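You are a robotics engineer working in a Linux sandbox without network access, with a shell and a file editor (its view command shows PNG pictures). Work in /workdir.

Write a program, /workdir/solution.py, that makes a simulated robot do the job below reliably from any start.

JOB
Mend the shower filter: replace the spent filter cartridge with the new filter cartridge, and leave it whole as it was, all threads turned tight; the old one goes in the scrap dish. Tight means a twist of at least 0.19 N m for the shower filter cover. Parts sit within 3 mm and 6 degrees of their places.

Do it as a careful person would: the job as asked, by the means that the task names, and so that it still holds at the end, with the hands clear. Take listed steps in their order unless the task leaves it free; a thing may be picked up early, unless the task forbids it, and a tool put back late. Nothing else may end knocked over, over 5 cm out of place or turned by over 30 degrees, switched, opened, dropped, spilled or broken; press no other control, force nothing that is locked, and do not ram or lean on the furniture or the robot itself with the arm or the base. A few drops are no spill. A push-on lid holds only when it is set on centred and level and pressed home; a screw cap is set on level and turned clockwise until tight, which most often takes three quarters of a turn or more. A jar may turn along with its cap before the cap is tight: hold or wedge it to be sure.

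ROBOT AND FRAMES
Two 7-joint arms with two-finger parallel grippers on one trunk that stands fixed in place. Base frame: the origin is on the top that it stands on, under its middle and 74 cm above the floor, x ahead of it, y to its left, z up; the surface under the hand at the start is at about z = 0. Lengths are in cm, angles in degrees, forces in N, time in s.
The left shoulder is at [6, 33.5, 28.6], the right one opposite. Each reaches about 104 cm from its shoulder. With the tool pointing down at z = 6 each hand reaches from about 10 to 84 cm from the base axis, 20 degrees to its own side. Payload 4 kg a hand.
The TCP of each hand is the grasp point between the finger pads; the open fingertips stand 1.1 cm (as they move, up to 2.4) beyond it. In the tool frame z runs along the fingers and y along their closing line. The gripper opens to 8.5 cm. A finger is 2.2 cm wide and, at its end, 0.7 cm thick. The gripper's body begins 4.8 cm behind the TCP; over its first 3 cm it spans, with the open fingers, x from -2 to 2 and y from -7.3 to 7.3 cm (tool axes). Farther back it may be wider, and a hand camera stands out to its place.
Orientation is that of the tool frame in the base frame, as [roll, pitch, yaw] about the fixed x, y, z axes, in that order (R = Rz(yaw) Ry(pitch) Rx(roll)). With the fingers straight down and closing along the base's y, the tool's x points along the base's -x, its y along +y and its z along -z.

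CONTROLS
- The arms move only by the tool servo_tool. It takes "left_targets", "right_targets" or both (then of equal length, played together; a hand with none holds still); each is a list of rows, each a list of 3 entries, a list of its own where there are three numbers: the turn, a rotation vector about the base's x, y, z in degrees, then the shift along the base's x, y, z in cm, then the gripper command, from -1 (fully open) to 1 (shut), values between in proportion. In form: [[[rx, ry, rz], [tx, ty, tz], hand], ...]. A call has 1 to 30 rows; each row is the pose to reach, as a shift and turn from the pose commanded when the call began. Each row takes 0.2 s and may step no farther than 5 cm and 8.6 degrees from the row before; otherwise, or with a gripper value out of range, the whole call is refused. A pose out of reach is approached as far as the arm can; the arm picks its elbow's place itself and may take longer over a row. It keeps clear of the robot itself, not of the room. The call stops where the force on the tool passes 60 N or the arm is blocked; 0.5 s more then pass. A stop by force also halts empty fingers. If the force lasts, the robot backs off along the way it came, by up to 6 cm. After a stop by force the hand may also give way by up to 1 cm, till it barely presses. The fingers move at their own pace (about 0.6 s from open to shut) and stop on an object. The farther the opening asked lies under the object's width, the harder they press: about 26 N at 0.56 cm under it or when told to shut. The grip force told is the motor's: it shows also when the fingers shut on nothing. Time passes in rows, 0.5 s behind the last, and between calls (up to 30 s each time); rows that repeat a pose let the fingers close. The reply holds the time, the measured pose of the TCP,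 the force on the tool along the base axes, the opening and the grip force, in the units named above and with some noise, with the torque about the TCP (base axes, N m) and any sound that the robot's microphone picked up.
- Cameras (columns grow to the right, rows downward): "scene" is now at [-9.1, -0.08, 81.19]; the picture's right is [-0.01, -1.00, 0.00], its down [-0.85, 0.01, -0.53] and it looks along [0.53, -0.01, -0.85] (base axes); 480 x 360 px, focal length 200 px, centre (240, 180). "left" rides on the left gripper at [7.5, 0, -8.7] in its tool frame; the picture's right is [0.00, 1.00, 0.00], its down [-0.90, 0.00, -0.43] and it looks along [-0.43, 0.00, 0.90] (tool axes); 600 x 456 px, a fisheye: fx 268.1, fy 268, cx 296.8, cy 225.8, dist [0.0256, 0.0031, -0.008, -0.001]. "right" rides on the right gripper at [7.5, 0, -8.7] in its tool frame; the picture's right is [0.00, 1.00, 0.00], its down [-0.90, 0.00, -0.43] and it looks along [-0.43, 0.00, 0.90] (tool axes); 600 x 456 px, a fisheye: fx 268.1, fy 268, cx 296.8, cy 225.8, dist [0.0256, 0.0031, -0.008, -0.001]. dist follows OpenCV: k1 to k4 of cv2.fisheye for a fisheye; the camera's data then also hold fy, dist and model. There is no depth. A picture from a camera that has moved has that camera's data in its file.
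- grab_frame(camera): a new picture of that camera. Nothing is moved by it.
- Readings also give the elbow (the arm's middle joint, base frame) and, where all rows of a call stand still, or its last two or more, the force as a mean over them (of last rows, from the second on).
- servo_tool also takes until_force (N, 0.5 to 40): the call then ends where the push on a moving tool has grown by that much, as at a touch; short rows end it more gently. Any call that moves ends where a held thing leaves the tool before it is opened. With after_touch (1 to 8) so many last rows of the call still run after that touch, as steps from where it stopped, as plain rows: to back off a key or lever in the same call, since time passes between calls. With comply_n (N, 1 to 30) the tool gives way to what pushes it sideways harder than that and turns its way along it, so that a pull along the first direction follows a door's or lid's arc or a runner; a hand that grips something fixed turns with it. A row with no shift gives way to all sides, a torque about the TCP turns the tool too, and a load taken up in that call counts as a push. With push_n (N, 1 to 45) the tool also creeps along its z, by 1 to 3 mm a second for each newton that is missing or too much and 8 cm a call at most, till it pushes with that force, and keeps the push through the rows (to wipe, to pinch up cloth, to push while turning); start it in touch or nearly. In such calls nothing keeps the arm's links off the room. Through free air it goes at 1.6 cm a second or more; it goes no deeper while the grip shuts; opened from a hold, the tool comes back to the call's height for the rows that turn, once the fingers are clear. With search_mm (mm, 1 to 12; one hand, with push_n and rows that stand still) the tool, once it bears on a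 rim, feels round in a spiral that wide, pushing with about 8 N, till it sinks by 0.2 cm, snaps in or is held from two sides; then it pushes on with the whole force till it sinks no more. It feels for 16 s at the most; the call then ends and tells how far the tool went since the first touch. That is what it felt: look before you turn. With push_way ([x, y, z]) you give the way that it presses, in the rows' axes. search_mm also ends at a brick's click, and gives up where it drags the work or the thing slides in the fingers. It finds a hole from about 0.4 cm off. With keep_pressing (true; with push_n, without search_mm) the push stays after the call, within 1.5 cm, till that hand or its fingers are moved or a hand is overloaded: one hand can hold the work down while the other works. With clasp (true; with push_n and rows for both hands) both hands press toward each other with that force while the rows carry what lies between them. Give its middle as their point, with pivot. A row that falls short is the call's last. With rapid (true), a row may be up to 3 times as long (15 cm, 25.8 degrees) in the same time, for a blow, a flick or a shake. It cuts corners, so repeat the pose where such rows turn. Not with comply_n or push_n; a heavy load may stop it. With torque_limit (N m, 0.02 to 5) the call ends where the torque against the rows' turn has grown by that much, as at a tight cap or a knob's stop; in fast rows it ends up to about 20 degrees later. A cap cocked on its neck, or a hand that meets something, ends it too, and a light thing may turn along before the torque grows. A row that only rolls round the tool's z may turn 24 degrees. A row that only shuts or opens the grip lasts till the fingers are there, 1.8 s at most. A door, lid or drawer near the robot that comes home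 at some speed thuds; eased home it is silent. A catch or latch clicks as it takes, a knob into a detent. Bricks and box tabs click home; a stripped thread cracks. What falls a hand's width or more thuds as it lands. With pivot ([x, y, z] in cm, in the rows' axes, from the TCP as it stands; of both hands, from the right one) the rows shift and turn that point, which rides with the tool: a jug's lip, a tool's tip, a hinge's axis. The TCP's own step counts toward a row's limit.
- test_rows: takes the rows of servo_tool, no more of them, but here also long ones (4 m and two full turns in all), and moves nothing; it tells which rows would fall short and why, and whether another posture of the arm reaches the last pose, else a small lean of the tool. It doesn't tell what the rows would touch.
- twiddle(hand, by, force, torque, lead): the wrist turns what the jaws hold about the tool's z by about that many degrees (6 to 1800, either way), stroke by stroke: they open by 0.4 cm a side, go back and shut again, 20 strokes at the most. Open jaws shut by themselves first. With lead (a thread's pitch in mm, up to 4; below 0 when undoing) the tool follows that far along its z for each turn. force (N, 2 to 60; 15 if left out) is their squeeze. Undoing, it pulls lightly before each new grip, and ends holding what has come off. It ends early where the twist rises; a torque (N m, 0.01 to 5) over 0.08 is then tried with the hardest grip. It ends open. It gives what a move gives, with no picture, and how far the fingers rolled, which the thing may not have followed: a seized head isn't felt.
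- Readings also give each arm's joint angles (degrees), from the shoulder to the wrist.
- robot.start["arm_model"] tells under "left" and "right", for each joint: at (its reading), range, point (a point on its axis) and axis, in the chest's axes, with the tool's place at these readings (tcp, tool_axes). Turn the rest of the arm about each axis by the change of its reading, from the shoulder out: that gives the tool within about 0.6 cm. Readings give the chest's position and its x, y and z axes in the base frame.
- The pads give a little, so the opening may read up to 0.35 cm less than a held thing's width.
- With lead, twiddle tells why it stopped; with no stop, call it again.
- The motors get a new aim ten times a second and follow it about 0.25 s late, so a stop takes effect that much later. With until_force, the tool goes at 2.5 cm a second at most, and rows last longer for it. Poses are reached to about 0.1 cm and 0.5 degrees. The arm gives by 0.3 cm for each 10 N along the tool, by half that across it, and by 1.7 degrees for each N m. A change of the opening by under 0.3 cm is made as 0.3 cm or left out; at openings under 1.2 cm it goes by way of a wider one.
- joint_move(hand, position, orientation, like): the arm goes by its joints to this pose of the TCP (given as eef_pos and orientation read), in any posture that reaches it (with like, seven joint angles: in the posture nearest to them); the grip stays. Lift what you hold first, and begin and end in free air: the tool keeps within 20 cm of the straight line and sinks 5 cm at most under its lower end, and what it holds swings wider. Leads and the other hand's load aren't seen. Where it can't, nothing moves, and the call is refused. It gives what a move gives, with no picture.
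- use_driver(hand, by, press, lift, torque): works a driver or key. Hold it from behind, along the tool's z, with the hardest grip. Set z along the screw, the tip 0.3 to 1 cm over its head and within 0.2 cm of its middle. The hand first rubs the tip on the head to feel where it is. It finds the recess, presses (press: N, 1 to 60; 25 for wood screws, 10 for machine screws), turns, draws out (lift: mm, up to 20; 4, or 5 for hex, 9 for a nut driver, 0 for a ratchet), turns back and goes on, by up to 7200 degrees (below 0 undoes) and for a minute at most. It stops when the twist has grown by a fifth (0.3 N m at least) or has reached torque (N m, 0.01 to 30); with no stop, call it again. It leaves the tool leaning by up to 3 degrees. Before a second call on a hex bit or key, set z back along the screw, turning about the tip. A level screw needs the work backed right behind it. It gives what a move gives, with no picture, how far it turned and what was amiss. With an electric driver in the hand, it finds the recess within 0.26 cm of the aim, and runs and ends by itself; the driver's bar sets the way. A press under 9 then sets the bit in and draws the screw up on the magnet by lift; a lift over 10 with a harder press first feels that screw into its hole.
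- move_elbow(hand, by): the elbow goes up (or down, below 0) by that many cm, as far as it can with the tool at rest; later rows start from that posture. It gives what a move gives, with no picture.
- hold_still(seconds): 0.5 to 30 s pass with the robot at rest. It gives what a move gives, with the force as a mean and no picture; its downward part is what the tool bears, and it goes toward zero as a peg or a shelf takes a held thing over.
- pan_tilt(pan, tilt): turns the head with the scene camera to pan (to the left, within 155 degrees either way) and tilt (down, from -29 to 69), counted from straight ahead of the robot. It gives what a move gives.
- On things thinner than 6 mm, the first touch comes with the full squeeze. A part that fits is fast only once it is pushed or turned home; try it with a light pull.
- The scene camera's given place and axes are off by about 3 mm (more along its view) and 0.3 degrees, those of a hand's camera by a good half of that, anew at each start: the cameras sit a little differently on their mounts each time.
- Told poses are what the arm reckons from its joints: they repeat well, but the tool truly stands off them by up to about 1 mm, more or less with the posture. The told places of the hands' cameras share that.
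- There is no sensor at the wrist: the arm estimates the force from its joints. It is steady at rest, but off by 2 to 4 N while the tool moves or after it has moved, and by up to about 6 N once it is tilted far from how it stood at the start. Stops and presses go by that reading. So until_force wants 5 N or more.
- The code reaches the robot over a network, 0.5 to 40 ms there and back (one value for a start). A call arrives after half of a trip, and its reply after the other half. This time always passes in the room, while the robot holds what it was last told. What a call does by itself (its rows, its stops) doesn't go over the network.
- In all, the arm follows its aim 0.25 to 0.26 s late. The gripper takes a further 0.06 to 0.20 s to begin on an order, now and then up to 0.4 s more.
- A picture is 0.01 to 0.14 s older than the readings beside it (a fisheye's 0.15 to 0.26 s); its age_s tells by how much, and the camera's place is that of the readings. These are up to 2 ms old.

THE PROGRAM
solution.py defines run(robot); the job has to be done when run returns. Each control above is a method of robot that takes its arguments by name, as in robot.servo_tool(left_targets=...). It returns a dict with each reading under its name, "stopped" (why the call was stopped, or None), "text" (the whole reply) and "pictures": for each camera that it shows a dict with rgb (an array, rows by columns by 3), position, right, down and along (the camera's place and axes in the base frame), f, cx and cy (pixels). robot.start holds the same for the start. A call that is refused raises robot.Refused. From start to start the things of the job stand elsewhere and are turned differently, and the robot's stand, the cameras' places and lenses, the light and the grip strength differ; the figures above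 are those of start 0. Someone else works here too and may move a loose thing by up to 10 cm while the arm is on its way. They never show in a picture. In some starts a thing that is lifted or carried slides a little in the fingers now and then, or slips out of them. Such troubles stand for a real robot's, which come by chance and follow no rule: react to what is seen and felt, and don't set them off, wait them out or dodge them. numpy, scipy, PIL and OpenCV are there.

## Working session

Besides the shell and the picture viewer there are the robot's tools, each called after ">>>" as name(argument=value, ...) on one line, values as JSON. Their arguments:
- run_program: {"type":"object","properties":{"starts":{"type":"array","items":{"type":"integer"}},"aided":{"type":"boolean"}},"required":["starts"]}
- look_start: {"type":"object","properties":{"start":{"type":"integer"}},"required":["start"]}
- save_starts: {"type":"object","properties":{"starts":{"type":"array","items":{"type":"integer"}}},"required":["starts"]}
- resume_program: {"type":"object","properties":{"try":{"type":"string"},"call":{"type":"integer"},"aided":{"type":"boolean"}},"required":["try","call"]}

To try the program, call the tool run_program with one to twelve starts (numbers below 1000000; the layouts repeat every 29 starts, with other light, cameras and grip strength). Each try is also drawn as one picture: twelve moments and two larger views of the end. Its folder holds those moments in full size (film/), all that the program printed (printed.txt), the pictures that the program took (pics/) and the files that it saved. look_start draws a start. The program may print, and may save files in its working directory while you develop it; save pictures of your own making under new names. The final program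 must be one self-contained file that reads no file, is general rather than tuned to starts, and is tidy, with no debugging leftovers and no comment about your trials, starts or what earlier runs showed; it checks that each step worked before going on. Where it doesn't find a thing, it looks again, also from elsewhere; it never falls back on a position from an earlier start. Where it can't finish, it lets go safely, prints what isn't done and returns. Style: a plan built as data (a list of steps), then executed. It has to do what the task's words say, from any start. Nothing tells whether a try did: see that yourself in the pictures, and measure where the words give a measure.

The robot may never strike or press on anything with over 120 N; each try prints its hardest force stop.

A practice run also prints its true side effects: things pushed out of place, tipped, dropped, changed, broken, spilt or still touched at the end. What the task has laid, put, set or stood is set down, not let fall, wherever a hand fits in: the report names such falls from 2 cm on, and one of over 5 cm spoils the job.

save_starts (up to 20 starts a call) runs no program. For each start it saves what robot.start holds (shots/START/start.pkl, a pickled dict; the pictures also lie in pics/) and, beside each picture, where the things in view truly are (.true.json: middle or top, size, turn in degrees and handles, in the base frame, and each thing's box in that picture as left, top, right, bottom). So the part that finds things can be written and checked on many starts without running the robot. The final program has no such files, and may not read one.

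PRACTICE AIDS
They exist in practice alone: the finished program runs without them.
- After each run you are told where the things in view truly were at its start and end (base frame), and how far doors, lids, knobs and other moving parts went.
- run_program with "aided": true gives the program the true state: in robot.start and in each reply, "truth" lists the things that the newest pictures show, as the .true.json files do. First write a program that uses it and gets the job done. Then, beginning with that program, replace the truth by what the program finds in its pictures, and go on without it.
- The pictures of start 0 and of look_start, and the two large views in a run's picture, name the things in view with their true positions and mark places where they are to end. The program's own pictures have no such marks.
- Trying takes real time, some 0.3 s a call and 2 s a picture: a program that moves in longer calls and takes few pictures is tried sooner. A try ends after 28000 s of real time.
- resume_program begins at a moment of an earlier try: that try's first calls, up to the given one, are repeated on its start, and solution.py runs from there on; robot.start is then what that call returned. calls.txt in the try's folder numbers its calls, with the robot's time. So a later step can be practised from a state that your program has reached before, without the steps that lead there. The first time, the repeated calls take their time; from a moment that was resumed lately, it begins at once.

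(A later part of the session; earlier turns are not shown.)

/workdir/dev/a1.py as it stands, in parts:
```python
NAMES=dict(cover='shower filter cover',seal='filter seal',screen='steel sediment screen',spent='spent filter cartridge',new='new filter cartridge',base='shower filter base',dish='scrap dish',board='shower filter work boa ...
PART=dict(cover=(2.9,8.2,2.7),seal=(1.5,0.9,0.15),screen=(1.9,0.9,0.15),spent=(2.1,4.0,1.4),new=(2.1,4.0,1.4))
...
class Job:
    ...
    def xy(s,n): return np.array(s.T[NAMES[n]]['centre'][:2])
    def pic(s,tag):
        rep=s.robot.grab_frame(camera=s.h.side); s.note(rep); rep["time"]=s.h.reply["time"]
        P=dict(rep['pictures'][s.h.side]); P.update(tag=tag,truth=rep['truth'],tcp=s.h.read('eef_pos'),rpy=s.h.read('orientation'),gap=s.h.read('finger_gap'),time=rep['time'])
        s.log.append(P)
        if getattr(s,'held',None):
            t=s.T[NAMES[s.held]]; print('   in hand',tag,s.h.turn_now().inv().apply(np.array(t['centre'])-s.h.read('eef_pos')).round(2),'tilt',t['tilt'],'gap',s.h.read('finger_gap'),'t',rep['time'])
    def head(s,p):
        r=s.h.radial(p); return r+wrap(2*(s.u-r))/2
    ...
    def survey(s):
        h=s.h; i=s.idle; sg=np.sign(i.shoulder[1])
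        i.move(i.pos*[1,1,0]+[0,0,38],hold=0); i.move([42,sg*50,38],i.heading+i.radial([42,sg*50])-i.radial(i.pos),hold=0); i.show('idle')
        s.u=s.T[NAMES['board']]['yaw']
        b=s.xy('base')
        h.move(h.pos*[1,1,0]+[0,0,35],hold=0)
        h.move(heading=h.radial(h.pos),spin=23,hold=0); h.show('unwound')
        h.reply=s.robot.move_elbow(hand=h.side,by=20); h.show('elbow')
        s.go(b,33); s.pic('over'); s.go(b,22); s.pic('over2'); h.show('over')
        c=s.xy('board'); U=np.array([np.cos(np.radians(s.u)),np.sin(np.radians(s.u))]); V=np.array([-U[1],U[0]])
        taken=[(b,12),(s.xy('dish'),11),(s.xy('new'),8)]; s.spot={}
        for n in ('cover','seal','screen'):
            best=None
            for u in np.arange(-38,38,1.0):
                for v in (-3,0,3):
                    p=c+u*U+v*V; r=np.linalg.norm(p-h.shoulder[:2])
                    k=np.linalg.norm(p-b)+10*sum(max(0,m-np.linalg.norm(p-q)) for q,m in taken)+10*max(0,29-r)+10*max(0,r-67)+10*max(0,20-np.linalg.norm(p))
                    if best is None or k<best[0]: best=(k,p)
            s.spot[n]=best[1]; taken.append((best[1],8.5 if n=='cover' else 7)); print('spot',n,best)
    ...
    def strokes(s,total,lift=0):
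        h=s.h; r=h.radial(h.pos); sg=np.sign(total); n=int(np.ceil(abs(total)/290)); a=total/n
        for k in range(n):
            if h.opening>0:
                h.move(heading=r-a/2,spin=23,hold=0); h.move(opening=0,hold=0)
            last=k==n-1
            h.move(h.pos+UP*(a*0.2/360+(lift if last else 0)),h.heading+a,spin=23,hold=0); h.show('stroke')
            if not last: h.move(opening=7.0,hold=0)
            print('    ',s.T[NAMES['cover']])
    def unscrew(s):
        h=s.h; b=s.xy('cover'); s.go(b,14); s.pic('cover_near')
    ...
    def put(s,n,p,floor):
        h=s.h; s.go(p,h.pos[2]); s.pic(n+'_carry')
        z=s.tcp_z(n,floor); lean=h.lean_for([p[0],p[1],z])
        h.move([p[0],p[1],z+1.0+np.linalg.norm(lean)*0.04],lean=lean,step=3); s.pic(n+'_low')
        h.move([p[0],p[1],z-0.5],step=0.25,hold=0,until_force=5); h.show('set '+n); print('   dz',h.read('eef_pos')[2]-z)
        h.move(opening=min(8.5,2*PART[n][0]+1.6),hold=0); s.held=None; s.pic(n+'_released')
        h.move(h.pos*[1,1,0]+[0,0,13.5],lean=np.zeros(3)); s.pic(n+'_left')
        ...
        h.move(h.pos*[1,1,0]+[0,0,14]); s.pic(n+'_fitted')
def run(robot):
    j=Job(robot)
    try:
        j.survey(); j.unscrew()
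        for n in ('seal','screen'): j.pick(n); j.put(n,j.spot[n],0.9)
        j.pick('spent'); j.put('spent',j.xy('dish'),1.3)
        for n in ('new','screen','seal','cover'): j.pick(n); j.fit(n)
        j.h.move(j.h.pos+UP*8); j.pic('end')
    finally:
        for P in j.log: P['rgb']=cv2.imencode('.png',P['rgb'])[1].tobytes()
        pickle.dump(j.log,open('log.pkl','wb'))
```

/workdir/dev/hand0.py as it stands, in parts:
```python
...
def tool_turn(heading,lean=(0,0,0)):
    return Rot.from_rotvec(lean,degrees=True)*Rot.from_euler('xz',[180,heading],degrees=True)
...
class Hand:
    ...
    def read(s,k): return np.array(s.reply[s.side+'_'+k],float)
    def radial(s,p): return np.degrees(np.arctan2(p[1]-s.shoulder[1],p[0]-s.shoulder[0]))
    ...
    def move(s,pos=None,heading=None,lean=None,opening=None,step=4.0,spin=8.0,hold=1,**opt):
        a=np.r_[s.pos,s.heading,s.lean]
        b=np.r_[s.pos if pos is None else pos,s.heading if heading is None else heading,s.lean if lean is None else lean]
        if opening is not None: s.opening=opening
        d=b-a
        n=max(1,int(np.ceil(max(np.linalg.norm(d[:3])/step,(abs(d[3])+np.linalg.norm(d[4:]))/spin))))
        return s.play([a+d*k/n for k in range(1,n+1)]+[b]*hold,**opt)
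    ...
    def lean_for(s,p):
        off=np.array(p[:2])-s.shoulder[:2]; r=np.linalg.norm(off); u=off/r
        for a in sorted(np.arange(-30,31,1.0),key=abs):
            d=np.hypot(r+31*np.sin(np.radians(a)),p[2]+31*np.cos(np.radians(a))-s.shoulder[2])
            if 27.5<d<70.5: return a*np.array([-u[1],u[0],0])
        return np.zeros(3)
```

>>> run_program(starts=[0,6], aided=true)

```text
start 0: the program crashed; ended at 71 s after 38 calls; force stops 0; side effects: none; picture: runs/011_start0/film.png
truly, at the start (base frame, cm): new filter cartridge middle [31.3, 3.8, 2.9], turned -104.0 degrees; shower filter cover middle [55.8, -13.5, 6.8], turned 135.0 degrees; scrap top [25.7, 15.8, 1.3], turned 135.0 degrees; shower filter leaflet middle [29.7, -22.7, 13.3], turned 125.0 degrees; shower filter base middle [55.8, -13.5, 4.8], turned 135.0 degrees; shower filter work board middle [41.4, -2.5, 0.9], turned 135.0 degrees; scrap dish middle [25.7, 15.8, 2.2], turned 135.0 degrees
truly, at the end (base frame, cm): new filter cartridge middle [31.3, 3.8, 2.9], turned -104.0 degrees; shower filter cover middle [64.9, -21.6, 5.0], turned -12.0 degrees; spent filter cartridge middle [55.8, -13.4, 4.7], turned 135.0 degrees; scrap top [25.7, 15.8, 1.3], turned 135.0 degrees; shower filter base middle [55.8, -13.4, 4.8], turned 135.0 degrees; shower filter work board middle [41.4, -2.5, 0.9], turned 135.0 degrees; shower filter leaflet middle [29.7, -22.7, 13.3], turned 125.0 degrees
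    {'name': 'shower filter cover', 'centre': [55.8, -13.5, 6.8], 'size': [5.8, 5.8, 8.2], 'yaw': 135.0, 'tilt': 0, 'foot_top_z': [2.7, 10.9]}
stroke t 58.6 p [ 55.83 -13.61   8.26] h 164 [180.    0.1 164. ] F [ 2.5 -1.3 -0.6] T [0.01 0.25 0.19] gap 5.73 25.5 J [ -8.  58. -58.  84.  52.  67. 105.]  
     {'name': 'shower filter cover', 'centre': [55.8, -13.5, 6.8], 'size': [5.8, 5.8, 8.2], 'yaw': 135.0, 'tilt': 0, 'foot_top_z': [2.7, 10.9]}
   in hand cover_free [0.16 0.07 0.56] tilt 1 gap 5.73 t 58.6
   in hand cover_lifted [0.17 0.05 0.57] tilt 1 gap 5.73 t 60.4
lifted t 60.4 p [ 55.75 -13.49  14.67] h 164 [180.    0.1 164. ] F [ 1.9 -2.1 -2.4] T [ 0.23  0.2  -0.06] gap 5.73 25.8 J [ -8.  53. -61.  80.  47.  73. 109.]  
   in hand cover_carry [ 0.15 -0.05  0.87] tilt 0 gap 5.68 t 66.8
   in hand cover_low [ 0.11 -0.06  0.81] tilt 0 gap 5.68 t 68.1
set cover t 69.8 p [ 64.75 -21.57   5.87] h -45 [-179.8    0.1  -44.9] F [ 1.1 -1.   1.4] T [ 0.14 -0.09  0.21] gap 5.68 24.7 J [  6.  54. -10.  70.  10.  57. -62.] stopped in row 5 (right hand): the force on the tool changed by as much as was asked; the  
   dz 0.33237502210266623
Traceback (most recent call last):
  File "solution.py", line 153, in run
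    j.survey(); j.unscrew()
                ~~~~~~~~~^^
  File "solution.py", line 119, in unscrew
    s.put('cover',s.spot['cover'],0.9)
    ~~~~~^^^^^^^^^^^^^^^^^^^^^^^^^^^^^
  File "solution.py", line 125, in put
    h.move(opening=min(8.5,2*PART[n][0]+1.6),hold=0); s.held=None; s.pic(n+'_released')
                                                                   ~~~~~^^^^^^^^^^^^^^^
  File "solution.py", line 76, in pic
    rep=s.robot.grab_frame(camera=s.h.side); s.note(rep); rep["time"]=s.h.reply["time"]
                                             ~~~~~~^^^^^
  File "solution.py", line 72, in note
    if o and 'centre' in t and np.linalg.norm(np.subtract(t['centre'],o['centre']))>0.35 and t['name']!=NAMES.get(getattr(s,'held',None)): print('   MOVED',t['name'],o['centre'],t['centre'],t['tilt'],'t',rep['time'])
                                                                                                                                                                                                            ~~~^^^^^^^^
KeyError: 'time'

start 6: the program crashed; ended at 66 s after 38 calls; force stops 0; side effects: none; picture: runs/011_start6/film.png
truly, at the start (base frame, cm): new filter cartridge middle [21.1, 0.8, 2.9], turned -18.0 degrees; shower filter cover middle [20.1, 19.0, 6.8], turned -90.0 degrees; scrap top [20.7, -23.0, 1.3], turned -90.0 degrees; shower filter leaflet middle [48.2, -5.9, 13.3], turned -90.0 degrees; shower filter work board middle [22.5, 1.0, 0.9], turned -90.0 degrees; shower filter base middle [20.1, 19.0, 4.8], turned -90.0 degrees; scrap dish middle [20.7, -23.0, 2.2], turned -90.0 degrees
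truly, at the end (base frame, cm): new filter cartridge middle [21.1, 0.8, 2.9], turned -18.0 degrees; steel sediment screen middle [20.2, 19.0, 7.2], turned -90.0 degrees; filter seal middle [20.2, 19.0, 8.1], turned -90.0 degrees; shower filter cover middle [19.7, 26.9, 5.0], turned -98.0 degrees; spent filter cartridge middle [20.2, 19.0, 4.7], turned -90.0 degrees; scrap top [20.7, -23.0, 1.3], turned -90.0 degrees; shower filter base middle [20.2, 19.0, 4.8], turned -90.0 degrees; shower filter work board middle [22.5, 1.0, 0.9], turned -90.0 degrees; shower filter leaflet middle [48.2, -5.9, 13.3], turned -90.0 degrees
 -142.5] F [ 1.5  0.7 -0.5] T [-0.08 -0.02  0.03] gap 5.76 29.8 J [ 44.  62. -64.  83.  58.  71. 102.]  
     {'name': 'shower filter cover', 'centre': [20.1, 19.0, 6.8], 'size': [5.8, 5.8, 8.2], 'yaw': -90.0, 'tilt': 0, 'foot_top_z': [2.7, 10.9]}
stroke t 57.7 p [20.22 18.99  8.36] h 218 [ 179.9    0.1 -142.4] F [0.3 0.4 0.9] T [-0.03  0.02 -0.13] gap 5.79 29.3 J [ 44.  62. -65.  83.  57.  71. 103.]  
     {'name': 'shower filter cover', 'centre': [20.1, 19.0, 6.8], 'size': [5.8, 5.8, 8.2], 'yaw': -90.0, 'tilt': 0, 'foot_top_z': [2.7, 10.9]}
   in hand cover_free [0.01 0.02 0.46] tilt 1 gap 5.79 t 57.7
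   in hand cover_lifted [0.02 0.04 0.56] tilt 1 gap 5.79 t 59.5
lifted t 59.5 p [20.14 18.98 14.76] h 218 [ 179.9    0.  -142.6] F [0.5 1.  0.6] T [ 0.09 -0.09 -0.07] gap 5.79 30.0 J [ 44.  57. -67.  79.  52.  77. 106.]  
   in hand cover_carry [0.11 0.02 0.5 ] tilt 1 gap 5.79 t 61.8
   in hand cover_low [0.03 0.03 0.5 ] tilt 0 gap 5.79 t 63.5
set cover t 64.5 p [19.7  26.85 12.56] h 150 [-179.9    0.1  150. ] F [-0.5 -0.1 -1.4] T [ 0.19 -0.18 -0.01] gap 5.79 29.9 J [ 53.  69. -74.  60.  64.  87.  41.]  
   dz 7.022375022102667
Traceback (most recent call last):
  File "solution.py", line 153, in run
    j.survey(); j.unscrew()
                ~~~~~~~~~^^
  File "solution.py", line 119, in unscrew
    s.put('cover',s.spot['cover'],0.9)
    ~~~~~^^^^^^^^^^^^^^^^^^^^^^^^^^^^^
  File "solution.py", line 125, in put
    h.move(opening=min(8.5,2*PART[n][0]+1.6),hold=0); s.held=None; s.pic(n+'_released')
                                                                   ~~~~~^^^^^^^^^^^^^^^
  File "solution.py", line 76, in pic
    rep=s.robot.grab_frame(camera=s.h.side); s.note(rep); rep["time"]=s.h.reply["time"]
                                             ~~~~~~^^^^^
  File "solution.py", line 72, in note
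    if o and 'centre' in t and np.linalg.norm(np.subtract(t['centre'],o['centre']))>0.35 and t['name']!=NAMES.get(getattr(s,'held',None)): print('   MOVED',t['name'],o['centre'],t['centre'],t['tilt'],'t',rep['time'])
                                                                                                                                                                                                            ~~~^^^^^^^^
KeyError: 'time'
```

```bash
cd /workdir; cut -c1-260 runs/011_start0/printed.txt
```

```text
arm right [np.float64(1.0797147030581735), np.float64(20.96999294313173)]
idle t 4.3 p [42.05 49.95 38.04] h -129 [-179.9    0.  -129.3] F [-0.5 -1.5  0.8] T [0.31 0.15 0.03] gap 8.51 0.1 J [-40.  13. -20.  80.   4.  88. 150.]  
unwound t 8.6 p [ 44.61 -31.11  34.98] h 3 [180.   0.   3.] F [ 1.4 -1.5 -1.8] T [ 0.13 -0.11  0.11] gap 8.51 0.1 J [12. 10. 11. 88. -2. 83.  2.]  
elbow t 9.4 p [ 44.63 -31.13  34.98] h 3 [179.9   0.    3.2] F [ 1.5 -1.6 -1.8] T [ 0.14 -0.09  0.11] gap 8.51 0.0 J [12. 10. 11. 87. -2. 83.  3.]  
over t 13.4 p [ 55.73 -13.55  21.99] h -45 [180.    0.  -44.9] F [ 0.8 -2.4  0.2] T [ 0.33 -0.04  0.08] gap 8.51 0.1 J [ 29.  34.  14.  75.  -8.  71. -60.]  
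spot cover (np.float64(12.054222792677095), array([ 64.73452378, -21.59188309]))
spot seal (np.float64(12.199748075035824), array([45.64264069, -6.74264069]))
spot screen (np.float64(18.969872064620542), array([42.81421356,  0.32842712]))
stroke t 24.0 p [ 55.86 -13.56   7.54] h 164 [-180.     0.2  164.2] F [ 2.  -2.4  0.1] T [0.01 0.04 0.09] gap 5.73 25.5 J [ -9.  61. -62.  84.  56.  69. 103.]  
     {'name': 'shower filter cover', 'centre': [55.8, -13.5, 6.8], 'size': [5.8, 5.8, 8.2], 'yaw': 135.0, 'tilt': 0, 'foot_top_z': [2.7, 10.9]}
stroke t 35.3 p [ 55.77 -13.59   7.66] h 164 [180.    0.  164.3] F [ 1.2 -0.5 -1.1] T [-0.02  0.32  0.07] gap 5.8 25.7 J [ -7.  58. -56.  84.  51.  65. 106.]  
     {'name': 'shower filter cover', 'centre': [55.8, -13.5, 6.8], 'size': [5.8, 5.8, 8.2], 'yaw': 135.0, 'tilt': 0, 'foot_top_z': [2.7, 10.9]}
stroke t 47.0 p [ 55.82 -13.58   7.85] h 164 [-179.9    0.1  164.3] F [ 0.6 -3.  -0.8] T [0.07 0.06 0.07] gap 5.75 26.1 J [-10.  64. -67.  84.  60.  72. 101.]  
     {'name': 'shower filter cover', 'centre': [55.8, -13.5, 6.8], 'size': [5.8, 5.8, 8.2], 'yaw': 135.0, 'tilt': 0, 'foot_top_z': [2.7, 10.9]}
stroke t 58.6 p [ 55.83 -13.61   8.26] h 164 [180.    0.1 164. ] F [ 2.5 -1.3 -0.6] T [0.01 0.25 0.19] gap 5.73 25.5 J [ -8.  58. -58.  84.  52.  67. 105.]  
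     {'name': 'shower filter cover', 'centre': [55.8, -13.5, 6.8], 'size': [5.8, 5.8, 8.2], 'yaw': 135.0, 'tilt': 0, 'foot_top_z': [2.7, 10.9]}
   in hand cover_free [0.16 0.07 0.56] tilt 1 gap 5.73 t 58.6
   in hand cover_lifted [0.17 0.05 0.57] tilt 1 gap 5.73 t 60.4
lifted t 60.4 p [ 55.75 -13.49  14.67] h 164 [180.    0.1 164. ] F [ 1.9 -2.1 -2.4] T [ 0.23  0.2  -0.06] gap 5.73 25.8 J [ -8.  53. -61.  80.  47.  73. 109.]  
   in hand cover_carry [ 0.15 -0.05  0.87] tilt 0 gap 5.68 t 66.8
   in hand cover_low [ 0.11 -0.06  0.81] tilt 0 gap 5.68 t 68.1
set cover t 69.8 p [ 64.75 -21.57   5.87] h -45 [-179.8    0.1  -44.9] F [ 1.1 -1.   1.4] T [ 0.14 -0.09  0.21] gap 5.68 24.7 J [  6.  54. -10.  70.  10.  57. -62.] stopped in row 5 (right hand): the force on the tool changed by as much as was asked; the  
   dz 0.33237502210266623
Traceback (most recent call last):
  File "solution.py", line 153, in run
    j.survey(); j.unscrew()
                ~~~~~~~~~^^
  File "solution.py", line 119, in unscrew
    s.put('cover',s.spot['cover'],0.9)
    ~~~~~^^^^^^^^^^^^^^^^^^^^^^^^^^^^^
  File "solution.py", line 125, in put
    h.move(opening=min(8.5,2*PART[n][0]+1.6),hold=0); s.held=None; s.pic(n+'_released')
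                                                                   ~~~~~^^^^^^^^^^^^^^^
  File "solution.py", line 76, in pic
    rep=s.robot.grab_frame(camera=s.h.side); s.note(rep); rep["time"]=s.h.reply["time"]
                                             ~~~~~~^^^^^
  File "solution.py", line 72, in note
    if o and 'centre' in t and np.linalg.norm(np.subtract(t['centre'],o['centre']))>0.35 and t['name']!=NAMES.get(getattr(s,'held',None)): print('   MOVED',t['name'],o['centre'],t['centre'],t['tilt'],'t',rep['time'])
                                                                                                                                                                                                            ~~~^^^^^^^^
KeyError: 'time'
```

```bash
cd /workdir; sed -i "s/t\['tilt'\],'t',rep\['time'\])$/t['tilt'],'t',s.h.reply['time'])/" dev/a1.py; grep -n "MOVED" dev/a1.py | cut -c200-; python3 - <<'E'
s=open('/workdir/dev/a1.py').read()
s=s[:s.index('def run(robot)')]
s+='''
def run(robot):
    j=Job(robot); j.survey(); h=j.h
    c=j.xy('board'); U=np.array([np.cos(np.radians(j.u)),np.sin(np.radians(j.u))]); V=np.array([-U[1],U[0]])
    first=True
    for u in (-38,-32,-26,-18,-8,0,8,16,24):
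        p=c+u*U; out=[]
        for phi in (-90,0,90):
            hd=h.radial(p)+phi; R0=tool_turn(h.heading,h.lean).inv()
            rows=[]
            for z in (14,3.3):
                lean=h.lean_for([p[0],p[1],z])
                rows.append([(tool_turn(hd,lean)*R0).as_rotvec(degrees=True).tolist(),(np.r_[p,z]-h.pos).tolist(),-1])
            rep=robot.test_rows(**{h.side+'_targets':rows})
            if first: print(rep); first=False
            out.append(rep['text'].replace('\\n',' | '))
        print(u,p.round(1),'r %.1f'%np.linalg.norm(p-h.shoulder[:2]),'lean %.0f'%np.linalg.norm(lean))
        for o in out: print('      ',o[:260])
'''
open('/workdir/dev/a2.py','w').write(s)
E
cat dev/hand0.py dev/a2.py > solution.py
```

```text
],t['tilt'],'t',s.h.reply['time'])
```

>>> run_program(starts=[6], aided=true)

```text
start 6: the program ran to its end; ended at 11 s after 36 calls; force stops 0; side effects: none; picture: runs/012_start6/film.png
truly, at the start (base frame, cm): new filter cartridge middle [21.1, 0.8, 2.9], turned -18.0 degrees; shower filter cover middle [20.1, 19.0, 6.8], turned -90.0 degrees; scrap top [20.7, -23.0, 1.3], turned -90.0 degrees; shower filter leaflet middle [48.2, -5.9, 13.3], turned -90.0 degrees; shower filter work board middle [22.5, 1.0, 0.9], turned -90.0 degrees; shower filter base middle [20.1, 19.0, 4.8], turned -90.0 degrees; scrap dish middle [20.7, -23.0, 2.2], turned -90.0 degrees
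truly, at the end (base frame, cm): new filter cartridge middle [21.1, 0.8, 2.9], turned -18.0 degrees; shower filter cover middle [20.1, 19.0, 6.8], turned -90.0 degrees; scrap top [20.7, -23.0, 1.3], turned -90.0 degrees; shower filter base middle [20.1, 19.0, 4.8], turned -90.0 degrees; shower filter work board middle [22.5, 1.0, 0.9], turned -90.0 degrees; shower filter leaflet middle [48.2, -5.9, 13.3], turned -90.0 degrees
: [5.8, 5.8, 8.2], 'yaw': -90.0, 'tilt': 0, 'foot_top_z': [2.7, 10.9]}, {'name': 'scrap', 'top': [20.7, -23.0, 1.3], 'size': [10.4, 8.4], 'yaw': -90.0}, {'name': 'shower filter base', 'centre': [20.1, 19.0, 4.8], 'size': [6.0, 6.0, 7.8], 'yaw': -90.0, 'tilt': 0, 'foot_top_z': [0.9, 8.7]}, {'name': 'shower filter work board', 'centre': [22.5, 1.0, 0.9], 'size': [84.0, 14.0, 1.8], 'yaw': -90.0, 'tilt': 0, 'foot_top_z': [0.0, 1.8]}, {'name': 'shower filter leaflet', 'centre': [48.2, -5.9, 13.3], 'size': [42.0, 19.3, 26.5], 'yaw': -90.0, 'tilt': 0, 'foot_top_z': [0.0, 26.5]}], 'pictures': {}}
-38 [22.5 39. ] r 74.1 lean 8
       right hand would fall short: row 1, 2 (row 1: the arm would meet the other arm; short by 7.8 cm and 37.0 degrees; another posture of the arm reaches the last pose)
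       right hand would fall short: row 1, 2 (row 1: the arm would meet the other arm; short by 13.0 cm and 10.0 degrees; another posture of the arm reaches the last pose)
       right hand would fall short: row 1, 2 (row 1: the arm would meet the other arm; short by 13.0 cm and 47.0 degrees; another posture of the arm reaches the last pose)
-32 [22.5 33. ] r 68.3 lean 0
       right hand would fall short: row 1, 2 (row 1: the arm would meet the other arm; short by 8.2 cm and 52.0 degrees; another posture of the arm reaches the last pose)
       right hand would fall short: row 1, 2 (row 1: the arm would meet the other arm; short by 9.0 cm and 8.0 degrees; another posture of the arm reaches the last pose)
       right hand would fall short: row 1, 2 (row 1: the arm would meet the other arm; short by 7.9 cm and 37.0 degrees; another posture of the arm reaches the last pose)
-26 [22.5 27. ] r 62.5 lean 0
       every row is in reach
       every row is in reach
       every row is in reach
-18 [22.5 19. ] r 54.8 lean 0
       every row is in reach
       every row is in reach
       every row is in reach
-8 [22.5  9. ] r 45.3 lean 0
       every row is in reach
       every row is in reach
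       every row is in reach
0 [22.5  1. ] r 38.0 lean 0
       every row is in reach
       every row is in reach
       every row is in reach
8 [22.5 -7. ] r 30.9 lean 0
       every row is in reach
       every row is in reach
       every row is in reach
16 [ 22.5 -15. ] r 24.4 lean 5
       every row is in reach
       every row is in reach
       every row is in reach
24 [ 22.5 -23. ] r 19.2 lean 15
       every row is in reach
       every row is in reach
       every row is in reach
```

```bash
cd /workdir; cut -c1-460 runs/012_start6/printed.txt | head -24; grep -v "'name'" runs/011_start6/printed.txt | cut -c1-200 | head -12
```

```text
arm right [np.float64(9.394219954190145), np.float64(39.3525474904418)]
idle t 2.0 p [42.04 50.07 37.94] h 185 [-179.9   -0.1 -174.5] F [1.2 0.1 1. ] T [-0.21  0.01 -0.34] gap 8.51 0.2 J [  22.   18.   67.   82.  -16.   91. -142.]  
unwound t 5.6 p [37.6  -0.55 35.01] h 46 [-180.     0.    46.4] F [ 2.3  0.6 -0.1] T [ 0.04  0.32 -0.04] gap 8.51 0.1 J [ 86.  29.  69.  76. -27.  92.  26.]  
elbow t 7.3 p [37.61 -0.56 35.02] h 46 [-179.9    0.    46.5] F [2.8 0.9 0.8] T [-0.05  0.33 -0.07] gap 8.51 0.2 J [ 71.  21.  39.  76. -13.  87.  13.]  
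over t 10.9 p [20.14 19.   22.04] h 90 [-180.     0.2   89.7] F [0.8 0.3 1. ] T [ 0.    0.12 -0.21] gap 8.51 0.2 J [ 87.  36.  22.  74. -13.  73.  25.]  
spot cover (np.float64(12.014990636700473), array([19.5, 31. ]))
spot seal (np.float64(12.253978945632312), array([25.5,  8. ]))
spot screen (np.float64(25.57655176133014), array([25.5, -6. ]))
{'stopped': None, 'text': 'right hand would fall short: row 1, 2 (row 1: the arm would meet the other arm; short by 7.8 cm and 37.0 degrees; another posture of the arm reaches the last pose)', 'right hand would fall short': 'row 1, 2 (row 1: the arm would meet the other arm; short by 7.8 cm and 37.0 degrees; another posture of the arm reaches the last pose)', 'truth': [{'name': 'new filter cartridge', 'centre': [21.1, 0.8, 2.9], 'size': [4.2, 4.2, 4.0], 'y
-38 [22.5 39. ] r 74.1 lean 8
       right hand would fall short: row 1, 2 (row 1: the arm would meet the other arm; short by 7.8 cm and 37.0 degrees; another posture of the arm reaches the last pose)
       right hand would fall short: row 1, 2 (row 1: the arm would meet the other arm; short by 13.0 cm and 10.0 degrees; another posture of the arm reaches the last pose)
       right hand would fall short: row 1, 2 (row 1: the arm would meet the other arm; short by 13.0 cm and 47.0 degrees; another posture of the arm reaches the last pose)
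-32 [22.5 33. ] r 68.3 lean 0
       right hand would fall short: row 1, 2 (row 1: the arm would meet the other arm; short by 8.2 cm and 52.0 degrees; another posture of the arm reaches the last pose)
       right hand would fall short: row 1, 2 (row 1: the arm would meet the other arm; short by 9.0 cm and 8.0 degrees; another posture of the arm reaches the last pose)
       right hand would fall short: row 1, 2 (row 1: the arm would meet the other arm; short by 7.9 cm and 37.0 degrees; another posture of the arm reaches the last pose)
-26 [22.5 27. ] r 62.5 lean 0
       every row is in reach
       every row is in reach
       every row is in reach
-18 [22.5 19. ] r 54.8 lean 0
       every row is in reach
       every row is in reach
arm right [np.float64(9.394219954190145), np.float64(39.3525474904418)]
idle t 2.3 p [41.94 50.09 37.96] h 185 [-179.9   -0.2 -174.6] F [ 0.  -0.4  2.5] T [-0.1  -0.07 -0.05] gap 8.51 0.1 J [  22.   18.   67.   82.  -16.   91. -142.]  
unwound t 5.8 p [37.65 -0.47 35.03] h 46 [-179.9   -0.1   46.1] F [ 0.4 -1.   0.3] T [ 0.31  0.03 -0.2 ] gap 8.51 0.1 J [ 86.  29.  68.  76. -27.  92.  25.]  
elbow t 7.5 p [37.64 -0.51 35.01] h 46 [-179.9   -0.1   46.4] F [2.7 0.  1.2] T [ 0.13  0.43 -0.19] gap 8.51 0.1 J [ 70.  21.  38.  76. -13.  87.  13.]  
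over t 11.1 p [20.11 18.94 22.02] h 90 [-179.9    0.2   89.9] F [0.4 1.  0.6] T [-0.12 -0.06 -0.11] gap 8.51 0.1 J [ 87.  36.  22.  74. -13.  73.  25.]  
spot cover (np.float64(12.014990636700473), array([19.5, 31. ]))
spot seal (np.float64(12.253978945632312), array([25.5,  8. ]))
spot screen (np.float64(25.57655176133014), array([25.5, -6. ]))
stroke t 22.9 p [20.16 18.93  7.52] h 218 [-179.8    0.  -142.2] F [-0.6 -0.1 -0.6] T [ 0.32  0.02 -0.11] gap 5.79 29.7 J [ 44.  63. -64.  83.  58.  71. 102.]  
stroke t 34.2 p [20.17 18.94  7.66] h 218 [ 179.9    0.1 -142.3] F [ 1.9  0.8 -0.6] T [-0.11  0.07 -0.01] gap 5.76 29.8 J [ 44.  62. -64.  84.  58.  70. 102.]  
stroke t 46.0 p [20.19 18.96  7.85] h 218 [-180.     0.2 -142.5] F [ 1.5  0.7 -0.5] T [-0.08 -0.02  0.03] gap 5.76 29.8 J [ 44.  62. -64.  83.  58.  71. 102.]  
stroke t 57.7 p [20.22 18.99  8.36] h 218 [ 179.9    0.1 -142.4] F [0.3 0.4 0.9] T [-0.03  0.02 -0.13] gap 5.79 29.3 J [ 44.  62. -65.  83.  57.  71. 103.]  
```

```bash
cd /workdir; python3 - <<'E'
s=open('/workdir/dev/a1.py').read()
s=s.replace("i.move([42,sg*50,38],i.heading+i.radial([42,sg*50])-i.radial(i.pos),hold=0)","i.move([30,sg*60,38],i.heading+i.radial([30,sg*60])-i.radial(i.pos),hold=0)")
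s=s.replace("+10*max(0,20-np.linalg.norm(p))","+10*max(0,20-np.linalg.norm(p))+10*max(0,21-np.linalg.norm(p-i.shoulder[:2]))")
s=s.replace("            print('    ',s.T[NAMES['cover']])\n","")
s=s.replace("print('   dz',h.read('eef_pos')[2]-z)\n        h.move(opening=min","print('   dz',h.read('eef_pos')[2]-z); assert h.read('eef_pos')[2]-z<1.8\n        h.move(opening=min")
s=s.replace("""        s.log.append(P)
""","""        s.log.append(P)
        if getattr(s,'held',None) and s.h.read('finger_gap')<2*PART[s.held][0]-1.0:
            print('LOST',s.held,tag,s.T[NAMES[s.held]]); s.held=None; s.h.move(s.h.pos*[1,1,0]+[0,0,20],opening=8.5,hold=8); s.pic('lost'); print([t for t in s.log[-1]['truth'] if 'tilt' in t]); raise RuntimeError('lost')
""")
open('/workdir/dev/a1.py','w').write(s)
E
cat dev/hand0.py dev/a1.py > solution.py
```

```text
(no output)
```

>>> run_program(starts=[0,10,3,22], aided=true)

```text
start 0: the program crashed; ended at 89 s after 57 calls; force stops 1, the hardest at 83 N; side effects: sf screen is still touched; sf seal is still touched; picture: runs/013_start0/film.png
truly, at the start (base frame, cm): new filter cartridge middle [31.3, 3.8, 2.9], turned -104.0 degrees; shower filter cover middle [55.8, -13.5, 6.8], turned 135.0 degrees; scrap top [25.7, 15.8, 1.3], turned 135.0 degrees; shower filter leaflet middle [29.7, -22.7, 13.3], turned 125.0 degrees; shower filter base middle [55.8, -13.5, 4.8], turned 135.0 degrees; shower filter work board middle [41.4, -2.5, 0.9], turned 135.0 degrees; scrap dish middle [25.7, 15.8, 2.2], turned 135.0 degrees
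truly, at the end (base frame, cm): new filter cartridge middle [31.3, 3.8, 2.9], turned -104.0 degrees; steel sediment screen middle [45.6, -6.9, 7.2], turned 136.0 degrees; filter seal middle [45.6, -6.9, 8.1], turned 136.0 degrees; shower filter cover middle [64.7, -21.5, 5.0], turned -15.0 degrees; spent filter cartridge middle [45.6, -6.9, 4.7], turned 136.0 degrees; scrap top [25.7, 15.8, 1.3], turned 135.0 degrees; shower filter base middle [45.5, -7.0, 4.8], turned 136.0 degrees; shower filter work board middle [41.4, -2.5, 0.9], turned 135.0 degrees; shower filter leaflet middle [29.7, -22.7, 13.3], turned 125.0 degrees; scrap dish middle [25.7, 15.8, 2.2], turned 135.0 degrees
changed by as much as was asked; the  
   dz 0.04237502210266619
   MOVED shower filter cover [64.7, -21.6, 6.0] [64.7, -21.5, 5.0] 0 t 71.3
grip seal t 83.5 p [ 55.81 -13.49  10.23] h -45 [-179.9    0.2  -44.7] F [ 0.1 -2.5  0.9] T [0.02 0.07 0.11] gap 2.99 26.1 J [ 14.  43. -12.  84.  10.  54. -73.]  
   in hand seal_gripped [0.01 0.02 2.13] tilt 0 gap 2.99 t 83.5
lift t 84.7 p [ 55.8  -13.51  12.22] h -45 [-179.8    0.2  -44.8] F [ 1.8 -0.9 -3.7] T [0.05 0.06 0.  ] gap 2.99 25.8 J [ 14.  41. -12.  83.   9.  57. -73.]  
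   MOVED steel sediment screen [55.8, -13.5, 7.2] [55.8, -13.5, 9.2] 0 t 84.7
   MOVED spent filter cartridge [55.8, -13.5, 4.7] [55.8, -13.5, 6.7] 0 t 84.7
   MOVED shower filter base [55.8, -13.5, 4.8] [55.8, -13.5, 6.8] 0 t 84.7
   in hand seal_lifted [0.   0.   2.12] tilt 0 gap 2.99 t 84.7
   MOVED steel sediment screen [55.8, -13.5, 9.2] [45.7, -6.7, 9.1] 1 t 86.5
   MOVED spent filter cartridge [55.8, -13.5, 6.7] [45.7, -6.8, 6.7] 1 t 86.5
   MOVED shower filter base [55.8, -13.5, 6.8] [45.7, -6.8, 6.8] 1 t 86.5
   in hand seal_carry [ 0.01 -0.06  2.16] tilt 1 gap 2.99 t 86.5
   MOVED steel sediment screen [45.7, -6.7, 9.1] [45.6, -6.9, 7.1] 0 t 87.7
   MOVED spent filter cartridge [45.7, -6.8, 6.7] [45.6, -6.9, 4.7] 0 t 87.7
   MOVED shower filter base [45.7, -6.8, 6.8] [45.6, -6.9, 4.8] 0 t 87.7
   in hand seal_low [0.04 0.02 1.91] tilt 0 gap 2.99 t 87.7
set seal t 88.8 p [45.57 -6.86 10.01] h -45 [179.5  -0.3 -44.8] F [ 0.6 -0.3 -2.1] T [-0.09 -0.08  0.11] gap 2.99 25.6 J [ 26.  37. -11.  97.  10.  48. -87.] stopped in row 3 (right hand): the force on the tool changed by as much as was asked; the  ['stops so far: 1, the hardest at 83 N']
   dz 6.607253547842966
Traceback (most recent call last):
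  File "solution.py", line 155, in run
    for n in ('seal','screen'): j.pick(n); j.put(n,j.spot[n],0.9)
                                           ~~~~~^^^^^^^^^^^^^^^^^
  File "solution.py", line 125, in put
    h.move([p[0],p[1],z-0.5],step=0.25,hold=0,until_force=5); h.show('set '+n); print('   dz',h.read('eef_pos')[2]-z); assert h.read('eef_pos')[2]-z<1.8
                                                                                                                              ^^^^^^^^^^^^^^^^^^^^^^^^^^
AssertionError

start 10: the program crashed; ended at 87 s after 57 calls; force stops 1, the hardest at 73 N; side effects: sf base was pushed out of place; sf screen is still touched; sf seal is still touched; picture: runs/013_start10/film.png
truly, at the start (base frame, cm): new filter cartridge middle [28.1, 1.9, 2.9], turned 37.0 degrees; shower filter cover middle [25.1, 24.0, 6.8], turned -90.0 degrees; scrap top [25.7, -18.0, 1.3], turned -90.0 degrees; shower filter leaflet middle [50.5, 1.5, 13.3], turned -103.0 degrees; shower filter work board middle [27.5, 6.0, 0.9], turned -90.0 degrees; scrap dish middle [25.7, -18.0, 2.2], turned -90.0 degrees; shower filter base middle [25.1, 24.0, 4.8], turned -90.0 degrees
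truly, at the end (base frame, cm): new filter cartridge middle [29.5, -1.7, 2.9], turned 88.0 degrees; steel sediment screen middle [24.3, -5.5, 7.1], turned -92.0 degrees; filter seal middle [24.4, -5.5, 8.1], turned -91.0 degrees; shower filter cover middle [23.1, -11.2, 5.0], turned -147.0 degrees; spent filter cartridge middle [24.3, -5.4, 4.7], turned -91.0 degrees; scrap top [25.9, -19.5, 1.3], turned -87.0 degrees; shower filter base middle [24.3, -5.4, 4.8], turned -91.0 degrees; shower filter work board middle [27.5, 6.0, 0.9], turned -90.0 degrees; scrap dish middle [25.9, -19.5, 2.2], turned -87.0 degrees; shower filter leaflet middle [50.5, 1.5, 13.3], turned -103.0 degrees
9.9] F [ 1.4 -0.1  1. ] T [-0.1   0.02  0.03] gap 3.0 29.0 J [ 56.  55. -34.  66.  30.  67.  -0.]  
   in hand seal_gripped [-0.02 -0.02  2.05] tilt 0 gap 3.0 t 81.5
lift t 82.6 p [25.02 24.05 12.21] h 90 [-180.     0.2   89.9] F [ 0.4 -1.3 -3.5] T [0.16 0.09 0.01] gap 3.0 29.0 J [ 56.  54. -35.  65.  29.  70.   0.]  
   MOVED steel sediment screen [25.1, 24.0, 7.2] [25.0, 24.0, 9.2] 0 t 82.6
   MOVED spent filter cartridge [25.1, 24.0, 4.7] [25.0, 24.0, 6.8] 0 t 82.6
   MOVED shower filter base [25.1, 24.0, 4.8] [25.0, 24.0, 6.9] 0 t 82.6
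   in hand seal_lifted [-0.04 -0.02  2.11] tilt 0 gap 3.0 t 82.6
   MOVED new filter cartridge [28.1, 1.9, 2.9] [29.5, -1.7, 2.9] 0 t 85.1
   MOVED steel sediment screen [25.0, 24.0, 9.2] [24.5, -5.9, 9.1] 6 t 85.1
   MOVED shower filter cover [24.5, 12.0, 5.0] [23.1, -11.2, 5.0] 0 t 85.1
   MOVED spent filter cartridge [25.0, 24.0, 6.8] [24.4, -5.7, 6.7] 6 t 85.1
   MOVED shower filter base [25.0, 24.0, 6.9] [24.4, -5.7, 6.8] 6 t 85.1
   MOVED scrap dish [25.7, -18.0, 2.2] [25.9, -19.4, 2.2] 0 t 85.1
   in hand seal_carry [-0.05 -0.05  2.12] tilt 1 gap 3.0 t 85.1
   MOVED steel sediment screen [24.5, -5.9, 9.1] [24.4, -5.4, 7.1] 0 t 86.2
   MOVED spent filter cartridge [24.4, -5.7, 6.7] [24.3, -5.4, 4.7] 0 t 86.2
   MOVED shower filter base [24.4, -5.7, 6.8] [24.3, -5.4, 4.8] 0 t 86.2
   in hand seal_low [0.03 0.01 1.85] tilt 0 gap 3.0 t 86.2
set seal t 87.3 p [24.38 -5.47  9.96] h 90 [-179.9   -0.3   90.1] F [ 0.2 -1.4 -1.3] T [ 0.24 -0.19 -0.15] gap 3.0 28.7 J [ 27.  28. -39. 124.  29.  37.   4.] stopped in row 3 (right hand): the force on the tool changed by as much as was asked; the  ['stops so far: 1, the hardest at 73 N']
   dz 6.557253547842967
Traceback (most recent call last):
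  File "solution.py", line 155, in run
    for n in ('seal','screen'): j.pick(n); j.put(n,j.spot[n],0.9)
                                           ~~~~~^^^^^^^^^^^^^^^^^
  File "solution.py", line 125, in put
    h.move([p[0],p[1],z-0.5],step=0.25,hold=0,until_force=5); h.show('set '+n); print('   dz',h.read('eef_pos')[2]-z); assert h.read('eef_pos')[2]-z<1.8
                                                                                                                              ^^^^^^^^^^^^^^^^^^^^^^^^^^
AssertionError

start 3: the program crashed; ended at 88 s after 57 calls; force stops 1, the hardest at 87 N; side effects: sf base was pushed out of place; sf screen is still touched; sf seal is still touched; picture: runs/013_start3/film.png
truly, at the start (base frame, cm): new filter cartridge middle [47.2, -1.2, 2.9], turned 36.0 degrees; shower filter cover middle [32.5, -9.8, 6.8], turned 45.0 degrees; scrap top [61.7, 20.3, 1.3], turned 45.0 degrees; shower filter work board middle [43.5, 4.6, 0.9], turned 45.0 degrees; shower filter leaflet middle [27.3, 24.9, 13.3], turned 55.0 degrees; scrap dish middle [61.7, 20.3, 2.2], turned 45.0 degrees; shower filter base middle [32.5, -9.8, 4.8], turned 45.0 degrees
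truly, at the end (base frame, cm): new filter cartridge middle [47.2, -1.2, 2.9], turned 36.0 degrees; steel sediment screen middle [39.2, 0.2, 7.1], turned 46.0 degrees; filter seal middle [39.2, 0.2, 8.1], turned 46.0 degrees; shower filter cover middle [24.4, -18.7, 5.0], turned -115.0 degrees; spent filter cartridge middle [39.2, 0.2, 4.7], turned 46.0 degrees; scrap top [61.7, 20.3, 1.3], turned 45.0 degrees; shower filter base middle [39.2, 0.2, 4.8], turned 46.0 degrees; shower filter work board middle [43.5, 4.6, 0.9], turned 45.0 degrees; shower filter leaflet middle [27.3, 24.9, 13.3], turned 55.0 degrees; scrap dish middle [61.7, 20.3, 2.2], turned 45.0 degrees
and): the force on the tool changed by as much as was asked; the c 
   dz -0.017624977897334304
   MOVED shower filter cover [24.4, -18.7, 6.0] [24.4, -18.7, 5.0] 0 t 70.9
grip seal t 82.6 p [32.43 -9.87 10.18] h -135 [ 180.     0.  -135.1] F [-1.3 -1.1  0.3] T [ 0.19 -0.1  -0.03] gap 3.0 25.7 J [62. 39.  6. 92. -5. 50. 81.]  
   in hand seal_gripped [-0.1   0.    2.08] tilt 0 gap 3.0 t 82.6
lift t 83.7 p [32.47 -9.82 12.19] h -135 [ 179.9    0.  -135.1] F [-2.1 -0.5 -1.8] T [ 0.24 -0.36  0.06] gap 3.0 26.5 J [62. 37.  6. 90. -4. 53. 80.]  
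   MOVED steel sediment screen [32.5, -9.8, 7.2] [32.5, -9.8, 9.2] 0 t 83.7
   MOVED spent filter cartridge [32.5, -9.8, 4.7] [32.5, -9.8, 6.7] 0 t 83.7
   MOVED shower filter base [32.5, -9.8, 4.8] [32.5, -9.8, 6.8] 0 t 83.7
   in hand seal_lifted [-0.04 -0.01  2.09] tilt 0 gap 3.0 t 83.7
   MOVED steel sediment screen [32.5, -9.8, 9.2] [39.3, 0.4, 9.2] 0 t 85.4
   MOVED spent filter cartridge [32.5, -9.8, 6.7] [39.3, 0.4, 6.7] 0 t 85.4
   MOVED shower filter base [32.5, -9.8, 6.8] [39.3, 0.4, 6.8] 0 t 85.4
   in hand seal_carry [-0.02  0.    2.12] tilt 0 gap 3.0 t 85.4
   MOVED steel sediment screen [39.3, 0.4, 9.2] [39.2, 0.2, 7.1] 0 t 86.6
   MOVED spent filter cartridge [39.3, 0.4, 6.7] [39.2, 0.2, 4.7] 0 t 86.6
   MOVED shower filter base [39.3, 0.4, 6.8] [39.2, 0.3, 4.8] 0 t 86.6
   in hand seal_low [-0.02  0.    1.85] tilt 0 gap 3.0 t 86.6
set seal t 87.8 p [39.18  0.18  9.95] h -135 [ 179.9    0.  -135.1] F [-0.2  1.3 -1.4] T [-0.13 -0.06  0.08] gap 3.0 25.6 J [47. 35.  4. 99. -4. 46. 94.] stopped in row 3 (left hand): the force on the tool changed by as much as was asked; the c ['stops so far: 1, the hardest at 87 N']
   dz 6.547253547842965
Traceback (most recent call last):
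  File "solution.py", line 155, in run
    for n in ('seal','screen'): j.pick(n); j.put(n,j.spot[n],0.9)
                                           ~~~~~^^^^^^^^^^^^^^^^^
  File "solution.py", line 125, in put
    h.move([p[0],p[1],z-0.5],step=0.25,hold=0,until_force=5); h.show('set '+n); print('   dz',h.read('eef_pos')[2]-z); assert h.read('eef_pos')[2]-z<1.8
                                                                                                                              ^^^^^^^^^^^^^^^^^^^^^^^^^^
AssertionError

start 22: the program crashed; ended at 86 s after 57 calls; force stops 1, the hardest at 73 N; side effects: sf base was pushed out of place; sf screen is still touched; sf seal is still touched; picture: runs/013_start22/film.png
truly, at the start (base frame, cm): new filter cartridge middle [36.9, -18.9, 2.9], turned 124.0 degrees; shower filter cover middle [26.0, -14.9, 6.8], turned 0.0 degrees; scrap top [68.0, -14.3, 1.3], turned 0.0 degrees; shower filter leaflet middle [37.7, 9.0, 13.3], turned -4.0 degrees; shower filter work board middle [44.0, -12.5, 0.9], turned 0.0 degrees; scrap dish middle [68.0, -14.3, 2.2], turned 0.0 degrees; shower filter base middle [26.0, -14.9, 4.8], turned 0.0 degrees
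truly, at the end (base frame, cm): new filter cartridge middle [38.0, -20.6, 2.6], turned 123.0 degrees; steel sediment screen middle [45.0, -15.5, 7.1], turned 1.0 degrees; filter seal middle [45.0, -15.5, 8.1], turned 1.0 degrees; shower filter cover middle [37.2, -9.3, 5.0], turned -12.0 degrees; spent filter cartridge middle [44.9, -15.5, 4.7], turned 1.0 degrees; scrap top [68.0, -14.3, 1.3], turned 0.0 degrees; shower filter base middle [44.9, -15.5, 4.8], turned 1.0 degrees; shower filter work board middle [44.0, -12.5, 0.9], turned 0.0 degrees; scrap dish middle [68.0, -14.3, 2.2], turned 0.0 degrees; shower filter leaflet middle [37.7, 9.0, 13.3], turned -4.0 degrees
 cover [37.0, -9.4, 5.9] [37.0, -9.5, 5.0] 0 t 68.1
grip seal t 80.0 p [ 26.03 -14.92  10.13] h -0 [179.8  -0.2  -0.1] F [ 0.1 -1.1 -2. ] T [0.17 0.01 0.07] gap 3.0 28.7 J [ 96.  48.  51.  90. -41.  62. -34.]  
   in hand seal_gripped [-0.04 -0.03  2.03] tilt 0 gap 3.0 t 80.0
lift t 81.2 p [ 26.04 -14.88  12.21] h -0 [179.8  -0.2  -0.1] F [-0.6  0.  -1.9] T [ 0.02 -0.04 -0.12] gap 3.0 28.6 J [ 96.  47.  52.  88. -39.  64. -36.]  
   MOVED steel sediment screen [26.0, -14.9, 7.2] [26.0, -14.9, 9.2] 0 t 81.2
   MOVED spent filter cartridge [26.0, -14.9, 4.7] [26.0, -14.9, 6.8] 0 t 81.2
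   MOVED shower filter base [26.0, -14.9, 4.8] [26.0, -14.9, 6.9] 0 t 81.2
   in hand seal_lifted [-0.05  0.01  2.11] tilt 0 gap 3.0 t 81.2
   MOVED new filter cartridge [36.9, -18.9, 2.9] [38.0, -20.6, 2.6] 23 t 83.2
   MOVED steel sediment screen [26.0, -14.9, 9.2] [45.0, -15.5, 9.2] 0 t 83.2
   MOVED spent filter cartridge [26.0, -14.9, 6.8] [45.0, -15.5, 6.8] 0 t 83.2
   MOVED shower filter base [26.0, -14.9, 6.9] [45.0, -15.5, 6.9] 0 t 83.2
   in hand seal_carry [-0.07  0.02  2.13] tilt 0 gap 3.0 t 83.2
   MOVED steel sediment screen [45.0, -15.5, 9.2] [45.0, -15.5, 7.1] 0 t 84.5
   MOVED spent filter cartridge [45.0, -15.5, 6.8] [44.9, -15.5, 4.7] 0 t 84.5
   MOVED shower filter base [45.0, -15.5, 6.9] [44.9, -15.5, 4.8] 0 t 84.5
   in hand seal_low [-0.04  0.01  1.93] tilt 0 gap 3.0 t 84.5
set seal t 85.6 p [ 45.07 -15.5    9.93] h -0 [-180.     0.    -0.1] F [ 1.1  0.3 -2.5] T [ 0.02  0.22 -0.09] gap 3.0 28.6 J [ 70.  59.  47.  62. -40.  74. -28.] stopped in row 3 (left hand): the force on the tool changed by as much as was asked; the c ['stops so far: 1, the hardest at 73 N']
   dz 6.527253547842966
Traceback (most recent call last):
  File "solution.py", line 155, in run
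    for n in ('seal','screen'): j.pick(n); j.put(n,j.spot[n],0.9)
                                           ~~~~~^^^^^^^^^^^^^^^^^
  File "solution.py", line 125, in put
    h.move([p[0],p[1],z-0.5],step=0.25,hold=0,until_force=5); h.show('set '+n); print('   dz',h.read('eef_pos')[2]-z); assert h.read('eef_pos')[2]-z<1.8
                                                                                                                              ^^^^^^^^^^^^^^^^^^^^^^^^^^
AssertionError
```

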